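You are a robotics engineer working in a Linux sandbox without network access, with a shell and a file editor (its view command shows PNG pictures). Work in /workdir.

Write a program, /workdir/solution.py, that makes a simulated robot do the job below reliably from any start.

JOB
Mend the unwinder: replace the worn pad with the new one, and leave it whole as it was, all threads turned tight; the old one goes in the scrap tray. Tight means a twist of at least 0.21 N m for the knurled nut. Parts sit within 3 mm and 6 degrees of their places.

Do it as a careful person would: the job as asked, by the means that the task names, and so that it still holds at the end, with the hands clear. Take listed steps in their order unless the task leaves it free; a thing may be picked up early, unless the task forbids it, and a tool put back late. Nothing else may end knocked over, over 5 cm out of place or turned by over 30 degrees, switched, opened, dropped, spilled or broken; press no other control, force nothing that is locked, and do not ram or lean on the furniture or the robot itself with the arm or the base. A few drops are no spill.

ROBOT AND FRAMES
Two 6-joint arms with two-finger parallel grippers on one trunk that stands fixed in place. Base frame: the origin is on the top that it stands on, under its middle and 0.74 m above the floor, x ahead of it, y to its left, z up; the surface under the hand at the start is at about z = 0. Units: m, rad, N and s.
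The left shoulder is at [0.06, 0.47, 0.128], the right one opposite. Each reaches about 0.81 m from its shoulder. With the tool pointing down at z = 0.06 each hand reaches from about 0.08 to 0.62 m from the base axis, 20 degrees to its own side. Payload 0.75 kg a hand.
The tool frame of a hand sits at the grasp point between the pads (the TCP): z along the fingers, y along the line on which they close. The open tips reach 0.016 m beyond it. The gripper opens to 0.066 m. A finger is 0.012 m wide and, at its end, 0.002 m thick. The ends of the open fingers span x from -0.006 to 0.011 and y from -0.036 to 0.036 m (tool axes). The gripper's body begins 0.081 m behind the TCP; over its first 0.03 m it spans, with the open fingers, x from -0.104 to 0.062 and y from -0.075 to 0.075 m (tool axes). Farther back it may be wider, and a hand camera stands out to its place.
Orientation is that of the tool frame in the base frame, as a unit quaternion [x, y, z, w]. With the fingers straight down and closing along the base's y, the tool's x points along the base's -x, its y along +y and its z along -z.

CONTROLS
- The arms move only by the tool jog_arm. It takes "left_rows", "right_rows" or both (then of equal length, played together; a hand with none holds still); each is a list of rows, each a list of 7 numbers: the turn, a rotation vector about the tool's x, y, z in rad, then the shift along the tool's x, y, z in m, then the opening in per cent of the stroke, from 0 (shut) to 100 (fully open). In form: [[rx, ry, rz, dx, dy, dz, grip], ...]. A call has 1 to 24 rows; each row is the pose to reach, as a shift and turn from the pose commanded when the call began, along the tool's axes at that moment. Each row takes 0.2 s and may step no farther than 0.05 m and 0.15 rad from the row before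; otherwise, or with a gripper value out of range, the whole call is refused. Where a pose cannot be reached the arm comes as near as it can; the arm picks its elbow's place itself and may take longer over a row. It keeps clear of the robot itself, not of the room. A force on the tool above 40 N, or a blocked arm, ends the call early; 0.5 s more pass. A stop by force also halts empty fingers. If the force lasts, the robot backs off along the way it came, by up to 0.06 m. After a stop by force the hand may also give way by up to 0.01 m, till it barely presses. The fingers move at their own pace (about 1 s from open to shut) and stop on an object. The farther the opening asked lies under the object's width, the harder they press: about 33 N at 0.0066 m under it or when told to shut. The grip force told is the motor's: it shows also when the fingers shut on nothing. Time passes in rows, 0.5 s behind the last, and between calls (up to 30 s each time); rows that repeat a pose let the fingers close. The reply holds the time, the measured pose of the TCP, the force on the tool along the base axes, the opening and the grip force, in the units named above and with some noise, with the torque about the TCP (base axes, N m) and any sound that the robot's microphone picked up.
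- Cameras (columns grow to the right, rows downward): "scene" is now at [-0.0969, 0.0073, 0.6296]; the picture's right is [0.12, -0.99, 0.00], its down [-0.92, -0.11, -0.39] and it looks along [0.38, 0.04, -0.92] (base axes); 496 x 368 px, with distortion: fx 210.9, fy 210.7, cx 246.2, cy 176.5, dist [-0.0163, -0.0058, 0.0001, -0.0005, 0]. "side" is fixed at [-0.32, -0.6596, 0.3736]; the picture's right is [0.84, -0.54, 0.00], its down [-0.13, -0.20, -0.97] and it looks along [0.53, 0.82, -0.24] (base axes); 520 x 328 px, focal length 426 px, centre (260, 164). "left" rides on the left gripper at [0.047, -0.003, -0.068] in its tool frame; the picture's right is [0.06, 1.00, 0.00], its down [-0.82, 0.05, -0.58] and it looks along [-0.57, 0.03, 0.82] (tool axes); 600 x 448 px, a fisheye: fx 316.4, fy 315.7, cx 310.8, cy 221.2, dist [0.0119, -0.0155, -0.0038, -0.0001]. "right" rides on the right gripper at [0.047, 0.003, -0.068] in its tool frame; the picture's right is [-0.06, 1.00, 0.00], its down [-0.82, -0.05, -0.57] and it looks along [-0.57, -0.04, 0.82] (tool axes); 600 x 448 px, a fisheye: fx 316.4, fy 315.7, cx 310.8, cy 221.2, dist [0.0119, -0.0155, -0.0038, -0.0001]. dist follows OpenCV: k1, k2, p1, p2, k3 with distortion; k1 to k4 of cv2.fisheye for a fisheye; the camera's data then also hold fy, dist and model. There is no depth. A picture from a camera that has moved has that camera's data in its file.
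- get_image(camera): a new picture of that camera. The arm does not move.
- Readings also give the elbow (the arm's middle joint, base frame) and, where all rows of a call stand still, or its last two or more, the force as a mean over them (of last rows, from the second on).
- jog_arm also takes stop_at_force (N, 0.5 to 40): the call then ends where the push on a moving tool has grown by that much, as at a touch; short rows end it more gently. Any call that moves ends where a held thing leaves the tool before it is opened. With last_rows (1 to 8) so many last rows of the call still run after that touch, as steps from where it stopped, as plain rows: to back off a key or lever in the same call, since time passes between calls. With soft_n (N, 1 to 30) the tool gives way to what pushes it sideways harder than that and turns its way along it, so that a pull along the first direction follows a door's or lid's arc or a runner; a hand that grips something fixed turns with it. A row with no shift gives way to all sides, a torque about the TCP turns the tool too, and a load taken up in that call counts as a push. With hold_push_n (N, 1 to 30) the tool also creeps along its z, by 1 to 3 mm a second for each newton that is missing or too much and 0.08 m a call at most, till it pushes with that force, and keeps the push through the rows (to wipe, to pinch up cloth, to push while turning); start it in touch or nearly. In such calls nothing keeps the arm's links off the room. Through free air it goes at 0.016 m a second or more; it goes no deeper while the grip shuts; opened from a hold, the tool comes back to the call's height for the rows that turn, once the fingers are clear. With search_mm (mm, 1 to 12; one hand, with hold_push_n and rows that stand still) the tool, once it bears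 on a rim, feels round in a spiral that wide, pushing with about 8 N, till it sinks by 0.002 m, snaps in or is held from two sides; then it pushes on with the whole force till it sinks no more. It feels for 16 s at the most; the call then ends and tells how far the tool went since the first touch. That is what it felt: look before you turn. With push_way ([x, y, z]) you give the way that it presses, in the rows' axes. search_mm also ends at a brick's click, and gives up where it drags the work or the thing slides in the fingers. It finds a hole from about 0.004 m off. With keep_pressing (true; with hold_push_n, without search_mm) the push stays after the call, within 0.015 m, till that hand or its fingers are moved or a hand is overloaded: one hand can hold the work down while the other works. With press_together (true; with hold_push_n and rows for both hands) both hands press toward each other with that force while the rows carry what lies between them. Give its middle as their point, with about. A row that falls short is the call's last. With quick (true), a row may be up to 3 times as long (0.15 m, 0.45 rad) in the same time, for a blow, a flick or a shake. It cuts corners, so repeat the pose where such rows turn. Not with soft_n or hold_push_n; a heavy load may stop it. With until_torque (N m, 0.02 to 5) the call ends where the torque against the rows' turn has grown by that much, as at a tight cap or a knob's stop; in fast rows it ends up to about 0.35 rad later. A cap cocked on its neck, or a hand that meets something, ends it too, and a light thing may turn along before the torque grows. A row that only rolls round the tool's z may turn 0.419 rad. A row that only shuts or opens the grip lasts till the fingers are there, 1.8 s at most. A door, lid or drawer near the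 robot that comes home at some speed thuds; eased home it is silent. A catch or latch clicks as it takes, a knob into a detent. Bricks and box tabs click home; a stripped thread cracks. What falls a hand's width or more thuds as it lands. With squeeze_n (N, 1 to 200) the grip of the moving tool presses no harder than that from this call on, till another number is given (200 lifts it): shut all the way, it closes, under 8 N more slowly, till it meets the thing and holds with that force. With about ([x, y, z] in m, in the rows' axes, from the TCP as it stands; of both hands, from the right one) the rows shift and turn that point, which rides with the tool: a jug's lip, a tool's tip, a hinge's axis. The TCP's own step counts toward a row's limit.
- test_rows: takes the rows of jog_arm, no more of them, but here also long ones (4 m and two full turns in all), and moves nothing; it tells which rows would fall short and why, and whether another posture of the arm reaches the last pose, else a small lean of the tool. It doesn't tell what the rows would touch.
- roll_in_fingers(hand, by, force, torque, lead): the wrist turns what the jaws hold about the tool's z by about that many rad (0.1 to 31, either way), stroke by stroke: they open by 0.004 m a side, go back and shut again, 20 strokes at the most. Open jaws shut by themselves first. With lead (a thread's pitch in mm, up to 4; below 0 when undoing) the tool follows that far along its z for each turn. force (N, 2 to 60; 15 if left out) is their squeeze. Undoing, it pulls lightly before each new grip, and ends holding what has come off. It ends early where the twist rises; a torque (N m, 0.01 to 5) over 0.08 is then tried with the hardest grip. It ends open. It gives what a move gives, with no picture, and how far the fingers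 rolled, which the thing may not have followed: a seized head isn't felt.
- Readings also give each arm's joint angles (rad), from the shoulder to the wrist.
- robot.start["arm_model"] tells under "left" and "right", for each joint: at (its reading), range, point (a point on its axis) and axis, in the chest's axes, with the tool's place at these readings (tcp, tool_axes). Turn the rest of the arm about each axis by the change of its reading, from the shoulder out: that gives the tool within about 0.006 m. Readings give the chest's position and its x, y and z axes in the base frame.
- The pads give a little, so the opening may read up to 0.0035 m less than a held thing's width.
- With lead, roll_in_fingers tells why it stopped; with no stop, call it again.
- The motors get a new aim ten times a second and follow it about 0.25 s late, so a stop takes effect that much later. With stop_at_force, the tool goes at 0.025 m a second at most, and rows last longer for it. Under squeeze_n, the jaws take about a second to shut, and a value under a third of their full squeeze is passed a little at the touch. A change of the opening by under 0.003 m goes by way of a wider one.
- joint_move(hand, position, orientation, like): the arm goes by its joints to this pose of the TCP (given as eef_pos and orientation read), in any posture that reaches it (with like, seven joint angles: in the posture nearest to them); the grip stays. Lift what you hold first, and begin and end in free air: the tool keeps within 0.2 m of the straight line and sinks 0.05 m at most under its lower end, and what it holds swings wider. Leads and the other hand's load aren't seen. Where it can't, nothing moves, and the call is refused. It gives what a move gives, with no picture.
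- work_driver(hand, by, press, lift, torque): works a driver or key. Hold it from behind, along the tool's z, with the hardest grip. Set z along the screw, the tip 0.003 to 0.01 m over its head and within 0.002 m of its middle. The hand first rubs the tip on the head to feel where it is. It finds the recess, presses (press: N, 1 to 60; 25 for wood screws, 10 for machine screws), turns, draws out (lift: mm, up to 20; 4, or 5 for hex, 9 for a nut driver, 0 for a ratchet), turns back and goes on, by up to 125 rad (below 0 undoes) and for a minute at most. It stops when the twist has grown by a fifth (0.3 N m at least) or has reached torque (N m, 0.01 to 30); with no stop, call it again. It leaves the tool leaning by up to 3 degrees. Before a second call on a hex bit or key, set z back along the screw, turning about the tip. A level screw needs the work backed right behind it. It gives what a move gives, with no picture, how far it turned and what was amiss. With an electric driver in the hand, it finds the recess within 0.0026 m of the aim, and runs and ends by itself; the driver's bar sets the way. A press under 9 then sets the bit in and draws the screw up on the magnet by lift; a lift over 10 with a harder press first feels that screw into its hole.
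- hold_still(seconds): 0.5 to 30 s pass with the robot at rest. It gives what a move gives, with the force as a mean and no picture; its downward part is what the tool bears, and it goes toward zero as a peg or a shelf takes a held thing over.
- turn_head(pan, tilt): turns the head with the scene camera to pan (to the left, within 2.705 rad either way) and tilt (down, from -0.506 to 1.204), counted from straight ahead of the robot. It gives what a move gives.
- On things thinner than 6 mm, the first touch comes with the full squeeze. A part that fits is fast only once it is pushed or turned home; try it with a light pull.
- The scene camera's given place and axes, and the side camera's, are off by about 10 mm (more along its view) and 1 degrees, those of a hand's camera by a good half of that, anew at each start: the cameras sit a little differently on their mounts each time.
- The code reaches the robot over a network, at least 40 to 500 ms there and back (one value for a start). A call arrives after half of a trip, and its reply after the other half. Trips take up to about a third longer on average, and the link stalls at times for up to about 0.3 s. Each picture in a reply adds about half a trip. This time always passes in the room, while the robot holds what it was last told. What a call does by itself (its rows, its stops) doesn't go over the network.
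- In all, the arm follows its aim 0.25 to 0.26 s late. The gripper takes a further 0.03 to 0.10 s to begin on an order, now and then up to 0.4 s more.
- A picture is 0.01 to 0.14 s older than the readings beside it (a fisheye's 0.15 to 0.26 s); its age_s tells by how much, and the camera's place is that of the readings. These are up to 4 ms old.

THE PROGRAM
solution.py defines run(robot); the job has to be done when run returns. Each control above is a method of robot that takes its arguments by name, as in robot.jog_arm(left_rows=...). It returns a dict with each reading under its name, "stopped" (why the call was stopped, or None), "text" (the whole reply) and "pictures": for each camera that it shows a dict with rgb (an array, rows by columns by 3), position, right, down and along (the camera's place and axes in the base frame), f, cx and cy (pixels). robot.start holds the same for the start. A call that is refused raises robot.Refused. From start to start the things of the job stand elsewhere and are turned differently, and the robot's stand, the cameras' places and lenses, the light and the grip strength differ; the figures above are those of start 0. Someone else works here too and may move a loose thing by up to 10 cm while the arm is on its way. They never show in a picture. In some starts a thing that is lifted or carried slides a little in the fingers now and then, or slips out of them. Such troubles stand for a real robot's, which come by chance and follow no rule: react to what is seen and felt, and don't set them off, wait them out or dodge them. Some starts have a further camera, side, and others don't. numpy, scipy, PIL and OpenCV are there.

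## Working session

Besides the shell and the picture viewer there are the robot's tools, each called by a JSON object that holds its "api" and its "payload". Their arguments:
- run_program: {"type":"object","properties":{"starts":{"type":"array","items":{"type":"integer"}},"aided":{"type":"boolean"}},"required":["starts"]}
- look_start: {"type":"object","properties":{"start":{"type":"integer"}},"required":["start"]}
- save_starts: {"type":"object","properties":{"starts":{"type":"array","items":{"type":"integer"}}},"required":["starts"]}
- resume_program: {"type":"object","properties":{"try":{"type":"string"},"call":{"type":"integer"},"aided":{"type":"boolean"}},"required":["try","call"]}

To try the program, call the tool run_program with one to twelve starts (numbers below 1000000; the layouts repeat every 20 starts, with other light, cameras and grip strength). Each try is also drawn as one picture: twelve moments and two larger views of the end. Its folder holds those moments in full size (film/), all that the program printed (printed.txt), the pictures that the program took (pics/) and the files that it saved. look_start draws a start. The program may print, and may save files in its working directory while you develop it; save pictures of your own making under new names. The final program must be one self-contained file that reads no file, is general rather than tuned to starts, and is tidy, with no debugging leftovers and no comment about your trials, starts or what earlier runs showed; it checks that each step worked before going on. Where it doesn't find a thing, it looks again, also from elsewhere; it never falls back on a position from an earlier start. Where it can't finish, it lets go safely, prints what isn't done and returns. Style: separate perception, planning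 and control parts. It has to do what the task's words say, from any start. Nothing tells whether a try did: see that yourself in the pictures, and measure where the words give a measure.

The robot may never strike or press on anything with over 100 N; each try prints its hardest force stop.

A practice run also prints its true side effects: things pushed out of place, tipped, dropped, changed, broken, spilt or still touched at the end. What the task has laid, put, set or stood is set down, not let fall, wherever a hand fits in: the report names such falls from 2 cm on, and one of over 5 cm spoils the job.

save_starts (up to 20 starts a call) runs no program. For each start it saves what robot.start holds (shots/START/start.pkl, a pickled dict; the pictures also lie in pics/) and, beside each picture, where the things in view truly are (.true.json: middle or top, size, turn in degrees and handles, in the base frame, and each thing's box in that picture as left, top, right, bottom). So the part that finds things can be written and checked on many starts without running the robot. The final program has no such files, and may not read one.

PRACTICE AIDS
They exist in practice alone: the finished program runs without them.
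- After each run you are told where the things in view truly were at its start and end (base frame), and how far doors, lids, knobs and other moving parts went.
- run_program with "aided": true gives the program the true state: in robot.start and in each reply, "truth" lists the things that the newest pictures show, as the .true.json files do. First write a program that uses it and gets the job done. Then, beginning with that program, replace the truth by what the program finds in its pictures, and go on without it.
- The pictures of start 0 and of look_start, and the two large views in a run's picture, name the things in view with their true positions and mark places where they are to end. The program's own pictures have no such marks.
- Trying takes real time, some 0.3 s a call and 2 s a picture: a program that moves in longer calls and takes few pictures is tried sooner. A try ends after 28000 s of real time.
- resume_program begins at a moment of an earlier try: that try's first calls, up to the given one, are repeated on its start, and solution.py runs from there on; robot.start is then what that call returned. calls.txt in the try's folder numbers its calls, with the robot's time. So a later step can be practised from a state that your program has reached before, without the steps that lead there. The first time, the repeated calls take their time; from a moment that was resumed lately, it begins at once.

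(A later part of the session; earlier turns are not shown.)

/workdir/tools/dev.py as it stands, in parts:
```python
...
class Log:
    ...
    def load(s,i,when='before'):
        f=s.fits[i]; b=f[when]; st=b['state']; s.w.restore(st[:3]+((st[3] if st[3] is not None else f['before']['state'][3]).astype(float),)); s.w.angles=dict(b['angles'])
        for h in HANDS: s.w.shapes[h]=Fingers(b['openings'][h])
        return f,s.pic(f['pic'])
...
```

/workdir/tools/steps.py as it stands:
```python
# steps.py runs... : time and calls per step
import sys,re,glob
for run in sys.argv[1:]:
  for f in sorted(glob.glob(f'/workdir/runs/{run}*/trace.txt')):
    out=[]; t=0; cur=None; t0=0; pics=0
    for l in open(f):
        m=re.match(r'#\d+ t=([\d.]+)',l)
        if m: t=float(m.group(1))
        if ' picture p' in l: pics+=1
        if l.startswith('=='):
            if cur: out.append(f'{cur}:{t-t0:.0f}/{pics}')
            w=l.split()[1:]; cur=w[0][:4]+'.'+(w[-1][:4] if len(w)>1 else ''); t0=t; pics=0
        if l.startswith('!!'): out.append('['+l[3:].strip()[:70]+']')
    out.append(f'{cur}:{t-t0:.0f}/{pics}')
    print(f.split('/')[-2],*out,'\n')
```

```bash
cd /workdir; cat tools/dev.py; echo -----; cat tools/show.py; echo; diff src_v13/40_control.py src/40_control.py
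```

```text
import sys,glob,pickle,types,numpy as np,cv2
np.set_printoptions(suppress=True,linewidth=200)
M=types.ModuleType('sol'); sys.modules['sol']=M
exec(compile(''.join(open(f).read() for f in sorted(glob.glob('/workdir/src/*.py'))),'sol','exec'),M.__dict__)
globals().update({k:v for k,v in M.__dict__.items() if not k.startswith('__')})
def mm(v): return np.round(np.asarray(v)*1000,1).tolist()
def deg(v): return np.round(np.degrees(v),1).tolist()
class Log:
    def __init__(s,run):
        s.L=pickle.load(open(f'/workdir/runs/{run}/log.pkl','rb')); s.fits=s.L['fits']
        s.rig=Rig(types.SimpleNamespace(start=s.L['start'])); s.w=s.rig.world
    def pic(s,i):
        p=s.L['pics'][i]; return Picture({**p,'rgb':cv2.imdecode(p['rgb'],1)})
    def load(s,i,when='before'):
        f=s.fits[i]; b=f[when]; st=b['state']; s.w.restore(st[:3]+((st[3] if st[3] is not None else f['before']['state'][3]).astype(float),)); s.w.angles=dict(b['angles'])
        for h in HANDS: s.w.shapes[h]=Fingers(b['openings'][h])
        return f,s.pic(f['pic'])
def overlay(w,pic,camera,names,z=2,box=None,label='',gamma=0.8,dots=True):
    im=cv2.resize((255*(pic.rgb/255)**gamma).astype(np.uint8),None,fx=z,fy=z,interpolation=cv2.INTER_CUBIC); e=w.edges(pic,camera,names); c=np.array([300,200])
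    if e is not None:
        off,con=pic.nearest_edges(e.pixels,e.normals,1.0); c=(e.pixels.min(0)+e.pixels.max(0))/2
        for u,ok in zip(e.pixels,(abs(off)<1)&(con>3)):
            if dots: cv2.circle(im,(int(((u[0]+.5)*z-.5)*16),int(((u[1]+.5)*z-.5)*16)),16,(0,255,0) if ok else (255,0,255),-1,cv2.LINE_AA,4)
    if box: im=cv2.getRectSubPix(im,box,(float(int(c[0]*z)),float(int(c[1]*z))))
    cv2.putText(im,label,(4,14),0,0.5,(255,255,0),1); return im
def sheet(ims,cols,f='/workdir/view/a.png'):
    ims=list(ims)
    while len(ims)%cols: ims.append(np.zeros_like(ims[0]))
    cv2.imwrite(f,np.vstack([np.hstack(ims[i:i+cols]) for i in range(0,len(ims),cols)])[...,::-1])
-----
# show.py run zoom w h cols f12 f13 p4 ...
import sys; sys.path.insert(0,'/workdir/tools')
from dev import *
L=Log(sys.argv[1]); z=float(sys.argv[2]); box=(int(sys.argv[3]),int(sys.argv[4])); ims=[]
for a in sys.argv[6:]:
    i=int(a[1:])
    if a[0]=='p':
        im=L.pic(i).rgb; k=min(box[0]/im.shape[1],box[1]/im.shape[0]); r=cv2.resize(im,None,fx=k,fy=k,interpolation=cv2.INTER_AREA if k<1 else cv2.INTER_CUBIC); im=np.zeros((box[1],box[0],3),np.uint8); im[:r.shape[0],:r.shape[1]]=r[:box[1],:box[0]]
        cv2.putText(im,a,(4,14),0,0.5,(255,255,0),1); ims.append(im); continue
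    f,pic=L.load(i,'before' if a[0] in'br' else 'after'); sh=f['share']
    if a[0]=='r': sh=L.w.fit(pic,f['camera'],f['names'],0.01)
    ims.append(overlay(L.w,pic,f['camera'],f['names'],z,box,f"{a} {f['camera']} {f['names'][-1]} {sh:.2f}",dots=a[0]!='c'))
sheet(ims,int(sys.argv[5]))

63c63
<         self.grip = 100.0
---
>         self.width = FULL_OPENING  # as asked of the fingers
93c93
<         return self.grip == 0 and abs(self.opening - part.width) < 0.006
---
>         return self.width < part.width and abs(self.opening - part.width) < 0.005
162,168c162,169
<         rows = [[float(value) for value in (*row, self.grip)] for row in rows]
<         return self.rig.call("jog_arm", self.hand, **{f"{self.hand}_rows": rows}, **options)["stopped"]
< 
<     def open_to(self, width, **options):
<         start = self.angles
<         self.grip = float(np.clip(100 * width / FULL_OPENING, 0, 100))
<         self._jog(np.zeros((3, 6)), **options)
---
>         """Plays rows; gives the reason if they were not played to their end."""
>         rows = [[float(value) for value in (*row, 100 * self.width / FULL_OPENING)] for row in rows]
>         reply = self.rig.call("jog_arm", self.hand, **{f"{self.hand}_rows": rows}, **options)
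>         return reply["stopped"] or ("out of reach" if "out of reach" in reply["text"] else None)
> 
>     def open_to(self, width):
>         start, self.width = self.angles, width
>         self._jog(np.zeros((3, 6)))
171,178c172,184
<     def roll(self, by, step=0.41, **options):
<         """Turns the wrist alone, anticlockwise seen from above; gives the reason if it stopped."""
<         start, count = self.angles, int(np.clip(np.ceil(abs(by) / step), 1, MOST_ROWS - 1))
<         angles = by * np.r_[np.arange(1, count + 1) / count, 1]
<         stopped = self._jog([[0, 0, -angle, 0, 0, 0] for angle in angles], **options)
<         asked = np.r_[np.zeros(5), self.kinematics.senses[1] * by]
<         self.lead = np.zeros(6) if stopped else self.lead + asked - (self.angles - start)
<         return stopped
---
>     def roll(self, by, step=0.41, **until):
>         """Turns the wrist alone, anticlockwise seen from above; tells whether an until_torque ended that early."""
>         count = max(int(np.ceil(abs(by) / step)), 1)
>         for first in range(0, count, MOST_ROWS - 1):
>             start, angles = self.angles, by / count * np.arange(1, min(count - first + 1, MOST_ROWS))
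>             stopped = self._jog([[0, 0, -angle, 0, 0, 0] for angle in (*angles, angles[-1])], **until)
>             asked = np.r_[np.zeros(5), self.kinematics.senses[1] * angles[-1]]
>             self.lead = np.zeros(6) if stopped else self.lead + asked - (self.angles - start)
>             if stopped and "torque grew" in stopped:
>                 return True
>             if stopped:
>                 raise Mishap(f"the {self.hand} wrist was stopped ({stopped})")
>         return False
```

View /workdir/start0/pics/000_side.png

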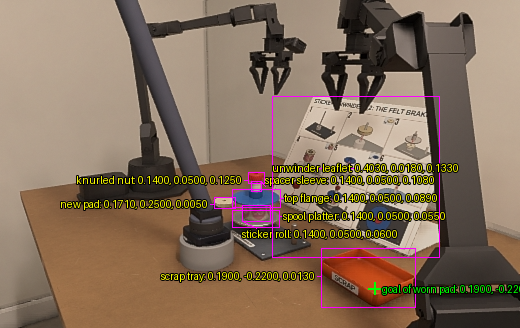

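```bash
cd /workdir; python3 tools/steps.py 013 | cut -c1-900 | head -30; grep -h -m3 "grip_force" -r runs/013_start5/printed.txt | head; ls runs/013_start5; python3 - <<'E'
import pickle
L=pickle.load(open('/workdir/runs/013_start5/log.pkl','rb'))
for c,m,a,r in L['calls']:
    if 'squeeze_n' in a: print(m,a['squeeze_n'],r[m+'_opening'],r[m+'_grip_force'],end=' | ')
E
```

```text
013_start10 surv.:37/10 draw.unwi:15/3 unsc.left:97/8 park.nut:20/3 draw.unwi:19/5 park.slee:17/3 draw.unwi:22/5 park.flan:23/3 draw.unwi:25/5 park.roll:18/3 draw.unwi:23/5 park.plat:19/3 draw.tray:31/5 scra.pad:19/5 pick.unwi:22/4 star.pad:21/6 slid.pad:21/7 pick.unwi:26/4 star.plat:98/22 slid.plat:35/7 pick.unwi:24/4 star.roll:31/10 slid.roll:15/3 pick.unwi:20/4 star.flan:70/14 slid.flan:26/5 pick.unwi:26/4 star.slee:18/6 slid.slee:14/3 pick.unwi:21/4 star.nut:48/10 star.left:19/3 run_.left:110/7 tigh.left:39/2 

013_start11 surv.:42/10 draw.unwi:18/3 unsc.left:132/9 park.nut:19/3 draw.unwi:23/5 park.slee:20/3 draw.unwi:26/5 park.flan:23/3 draw.unwi:27/5 park.roll:23/3 draw.unwi:28/5 park.plat:21/3 draw.tray:32/5 scra.pad:25/5 pick.unwi:24/4 star.pad:34/6 slid.pad:22/7 pick.unwi:25/4 star.plat:80/22 slid.plat:28/7 pick.unwi:25/4 star.roll:31/10 slid.roll:15/3 [Mishap the flange has left the fingers] pick.unwi:24/3 reco.flan:5/0 sear.flan:3/1 [Mishap the left hand was stopped (stopped in row 7 (left hand): the he] pick.unwi:28/3 reco.flan:4/0 sear.flan:3/1 pick.unwi:22/4 star.flan:29/6 slid.flan:28/5 pick.unwi:23/4 star.slee:20/6 slid.slee:16/3 pick.unwi:25/4 star.nut:27/6 star.left:13/3 run_.left:122/7 tigh.left:45/2 

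013_start12 surv.:33/10 draw.unwi:16/3 unsc.left:110/9 park.nut:22/3 draw.unwi:16/5 park.slee:14/3 draw.unwi:24/5 park.flan:23/3 draw.unwi:23/5 park.roll:15/3 draw.unwi:22/5 park.plat:22/3 draw.tray:26/5 scra.pad:16/5 pick.unwi:22/4 star.pad:26/10 slid.pad:16/7 pick.unwi:24/4 star.plat:32/6 slid.plat:30/7 pick.unwi:18/4 star.roll:16/6 slid.roll:9/3 pick.unwi:18/4 star.flan:56/10 slid.flan:26/5 pick.unwi:19/4 star.slee:17/6 [Mishap the sleeve cannot be lowered all the way] slid.slee:5/2 reco.slee:2/2 star.slee:8/6 slid.slee:10/3 pick.unwi:19/4 star.nut:29/6 star.left:18/3 run_.left:99/7 tigh.left:59/2 

013_start13 surv.:32/10 draw.unwi:13/3 unsc.left:104/9 park.nut:18/3 draw.unwi:16/5 park.slee:14/3 draw.unwi:18/5 park.flan:22/3 draw.unwi:19/5 park.roll:14/3 draw.unwi:23/5 park.plat:18/3 draw.tray:31/5 scra.pad:19/5 pick.unwi:18/4 star.pad:19/6 [Mishap the new pad sticks on the spindle] slid.pad:3/2 reco.pad:3/2 star.pad:18/6 slid.pad:16/7 pick.unwi:22/4 star.plat:23/6 slid.plat:30/7 pick.unwi:17/4 star.roll:16/6 slid.roll:9/3 pick.unwi:21/4 star.flan:42/10 slid.flan:24/5 pick.unwi:18/4 star.slee:16/6 slid.slee:11/3 pick.unwi:18/4 star.nut:19/6 star.left:12/3 run_.left:88/7 tigh.left:34/2 

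013_start16 surv.:31/10 draw.unwi:14/3 unsc.left:103/9 park.nut:14/3 draw.unwi:18/5 park.slee:11/3 draw.unwi:20/5 park.flan:16/3 draw.unwi:23/5 park.roll:12/3 draw.unwi:21/5 park.plat:15/3 draw.tray:28/5 scra.pad:18/5 pick.unwi:23/4 star.pad:20/6 [Mishap the new pad sticks on the spindle] slid.pad:2/2 reco.pad:3/2 star.pad:7/6 [Mishap the new pad sticks on the spindle] slid.pad:3/2 reco.pad:6/2 [Failure there is no free place for the new pad] park.pad:4/3 [Failure there is no free place for the new pad] park.pad:18/1 

013_start17 surv.:39/10 draw.unwi:14/3 unsc.left:124/9 park.nut:18/3 draw.unwi:22/5 park.slee:18/3 draw.unwi:26/5 park.flan:21/3 draw.unwi:23/5 park.roll:16/3 draw.unwi:28/5 park.plat:25/3 draw.tray:34/5 scra.pad:24/5 pick.unwi:31/4 star.pad:23/6 [Mishap the new pad sticks on the spindle] slid.pad:4/2 reco.pad:7/2 star.pad:20/6 slid.pad:23/7 pick.unwi:22/4 star.plat:26/6 slid.plat:29/7 pick.unwi:23/4 star.roll:40/10 slid.roll:15/3 pick.unwi:25/4 star.flan:51/10 slid.flan:28/5 pick.unwi:21/4 star.slee:40/10 slid.slee:12/3 pick.unwi:24/4 star.nut:15/6 star.left:12/3 run_.left:118/7 tigh.left:48/2 

013_start19 surv.:37/10 draw.unwi:16/3 unsc.left:99/8 park.nut:18/3 draw.unwi:24/5 park.slee:16/3 draw.unwi:22/5 park.flan:21/3 draw.unwi:23/5 park.roll:18/3 draw.unwi:25/5 park.plat:20/3 draw.tray:30/5 scra.pad:19/5 pick.unwi:26/4 star.pad:20/6 [Mishap the new pad sticks on the spindle] slid.pad:4/2 reco.pad:4/2 star.pad:13/6 slid.pad:22/7 pick.unwi:19/4 star.plat:92/22 slid.plat:28/7 [Mishap the roll is no longer under the hand] pick.unwi:9/2 reco.roll:2/0 sear.roll:3/1 pick.unwi:18/4 star.roll:18/6 slid.roll:11/3 pick.unwi:21/4 star.flan:26/6 slid.flan:26/5 pick.unwi:21/4 star.slee:16/6 slid.slee:14/3 pick.unwi:21/4 star.nut:28/6 star.left:16/3 run_.left:115/7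 [Mishap the left hand was stopped (stopped in row 6 (left hand): the fo] tigh.left:5/0 reco.nut:8/1 draw.unwi:18/3 unsc.left:123/9 star.nut:15/6 star.left:17/3 run_.left:111/7 [Mishap the left hand was stopped (stopped in row 5 

013_start20 surv.:33/10 draw.unwi:13/3 unsc.left:99/9 park.nut:16/3 draw.unwi:20/5 park.slee:15/3 draw.unwi:20/5 park.flan:20/3 draw.unwi:23/5 park.roll:13/3 draw.unwi:22/5 park.plat:15/3 [Mishap the right hand was stopped (stopped in row 13 (right hand): the] draw.tray:22/3 reco.pad:5/1 draw.tray:24/5 scra.pad:23/5 pick.unwi:21/4 star.pad:17/6 slid.pad:15/7 pick.unwi:19/4 [Mishap the left hand was stopped (stopped in row 8 (left hand): the he] star.plat:3/0 reco.plat:2/0 sear.plat:2/1 pick.unwi:24/4 star.plat:26/6 slid.plat:27/7 pick.unwi:16/4 star.roll:25/10 slid.roll:9/3 pick.unwi:19/4 star.flan:32/6 slid.flan:21/5 [Mishap the sleeve is not seen in the fingers] pick.unwi:18/4 reco.slee:0/0 star.slee:16/6 slid.slee:8/3 pick.unwi:20/4 star.nut:25/10 star.left:10/3 run_.left:106/8 [Mishap the fingers did not close on the nut] tigh.left:16/0 reco.nut:10/1 draw.unwi:22/3 unsc.left:103/9 st

013_start35 surv.:32/10 draw.unwi:18/3 unsc.left:109/9 park.nut:14/3 draw.unwi:18/5 park.slee:17/3 draw.unwi:19/5 park.flan:16/3 draw.unwi:21/5 park.roll:14/3 draw.unwi:24/5 park.plat:12/3 draw.tray:24/5 scra.pad:15/5 pick.unwi:16/4 star.pad:19/6 slid.pad:16/7 pick.unwi:17/4 star.plat:19/6 slid.plat:28/7 pick.unwi:18/4 star.roll:47/18 slid.roll:12/3 pick.unwi:19/4 star.flan:32/6 slid.flan:24/5 pick.unwi:18/4 star.slee:18/6 slid.slee:8/3 pick.unwi:16/4 star.nut:21/10 star.left:11/3 run_.left:101/7 tigh.left:77/2 

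013_start5 surv.:32/10 draw.unwi:14/3 unsc.left:104/9 park.nut:18/3 draw.unwi:17/5 park.slee:16/3 draw.unwi:17/5 park.flan:22/3 draw.unwi:22/5 park.roll:15/3 draw.unwi:32/5 park.plat:16/3 draw.tray:27/5 scra.pad:17/5 pick.unwi:20/4 star.pad:26/6 slid.pad:18/7 pick.unwi:19/4 star.plat:20/6 slid.plat:32/7 pick.unwi:21/4 star.roll:34/14 slid.roll:12/3 pick.unwi:18/4 star.flan:31/6 slid.flan:23/5 pick.unwi:16/4 star.slee:21/10 [Mishap the sleeve does not sit in its place] slid.slee:12/3 reco.slee:5/1 pick.unwi:16/4 star.nut:20/6 star.left:16/3 run_.left:90/7 [Mishap the left hand was stopped (stopped in row 6 (left hand): the fo] tigh.left:4/0 reco.nut:7/1 draw.unwi:13/3 unsc.left:105/9 star.nut:20/6 star.left:16/3 run_.left:95/7 [Mishap the left hand was stopped (stopped in row 6 (left hand): the fo] tigh.left:4/0 reco.nut:7/1 draw.unwi:13/3 unsc.left:104/9 star.nut:20/6 star.left:13/3 run_

013_start7 surv.:37/10 draw.unwi:20/3 unsc.left:122/9 park.nut:17/3 draw.unwi:19/5 park.slee:17/3 draw.unwi:21/5 park.flan:22/3 draw.unwi:26/5 park.roll:17/3 draw.unwi:27/5 park.plat:19/3 draw.tray:30/5 scra.pad:22/5 pick.unwi:22/4 star.pad:22/6 slid.pad:19/7 pick.unwi:22/4 star.plat:65/14 slid.plat:34/7 pick.unwi:25/4 star.roll:17/6 slid.roll:11/3 pick.unwi:22/4 star.flan:23/6 slid.flan:24/5 pick.unwi:20/4 star.slee:22/6 slid.slee:10/3 pick.unwi:19/4 star.nut:23/10 star.left:17/3 run_.left:117/7 [Mishap the left hand was stopped (stopped in row 7 (left hand): the fo] tigh.left:5/0 reco.nut:7/1 draw.unwi:16/3 unsc.left:115/9 star.nut:21/6 star.left:18/3 run_.left:107/7 tigh.left:43/2 

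013_start8 surv.:37/10 draw.unwi:21/3 unsc.righ:102/8 park.nut:17/3 draw.unwi:22/5 park.slee:17/3 draw.unwi:26/5 park.flan:22/3 draw.unwi:28/5 park.roll:16/3 draw.unwi:27/5 park.plat:22/3 draw.tray:26/5 scra.pad:21/5 pick.unwi:26/4 star.pad:25/6 [Mishap the new pad sticks on the spindle] slid.pad:7/2 reco.pad:7/2 [Failure the robot refused jog_arm: row 1 steps farther than a row can;] star.pad:7/2 [Failure there is no free place for the new pad] [Failure the robot refused jog_arm: row 1 steps farther than a row can;] park.pad:19/1 

calls.txt
film
film.png
log.pkl
pics
printed.txt
solution.py
trace.txt
left 200 0.0297 33.0 | left 200 0.0293 33.1 | left 200 0.0301 32.4 | left 200 0.0298 32.8 | left 200 0.0294 32.4 | left 200 0.0295 33.0 | left 200 0.03 33.2 | left 200 0.0298 32.8 | left 200 0.0199 33.2 | left 200 0.0287 33.2 | left 200 0.0565 32.7 | left 200 0.0233 33.5 | right 200 0.0513 32.6 | left 200 0.051 32.7 | left 200 0.0232 32.8 | left 200 0.0563 32.8 | left 200 0.0288 32.7 | left 200 0.0195 32.9 | left 200 0.0299 33.1 | left 8 0.0308 5.7 | left 8 0.0303 7.3 | left 8 0.0302 7.2 | left 8 0.0305 8.1 | left 8 0.0304 8.6 | left 8 0.0305 7.7 | left 8 0.0299 6.2 | left 200 0.0295 32.7 | left 200 0.0299 32.8 | left 200 0.0299 32.7 | left 200 0.0291 32.7 | left 200 0.03 33.2 | left 200 0.0302 32.8 | left 200 0.0297 33.3 | left 200 0.0298 32.8 | left 8 0.0304 8.5 | left 8 0.0308 6.8 | left 8 0.0307 8.1 | left 8 0.0305 7.8 | left 8 0.0301 5.3 | left 8 0.0304 8.5 | left 8 0.0304 8.2 | left 200 0.0303 32.4 | left 200 0.0293 33.0 | left 200 0.0291 33.2 | left 200 0.0302 33.4 | left 200 0.0299 33.3 | left 200 0.0292 32.9 | left 200 0.0297 33.1 | left 200 0.0299 33.0 | left 8 0.0307 8.1 | left 8 0.0301 7.3 | left 8 0.0304 6.5 | left 8 0.0303 7.6 | left 8 0.0308 8.1 | left 8 0.0306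 8.2 | left 8 0.0298 7.8 | left 200 0.0299 33.0 | 
```

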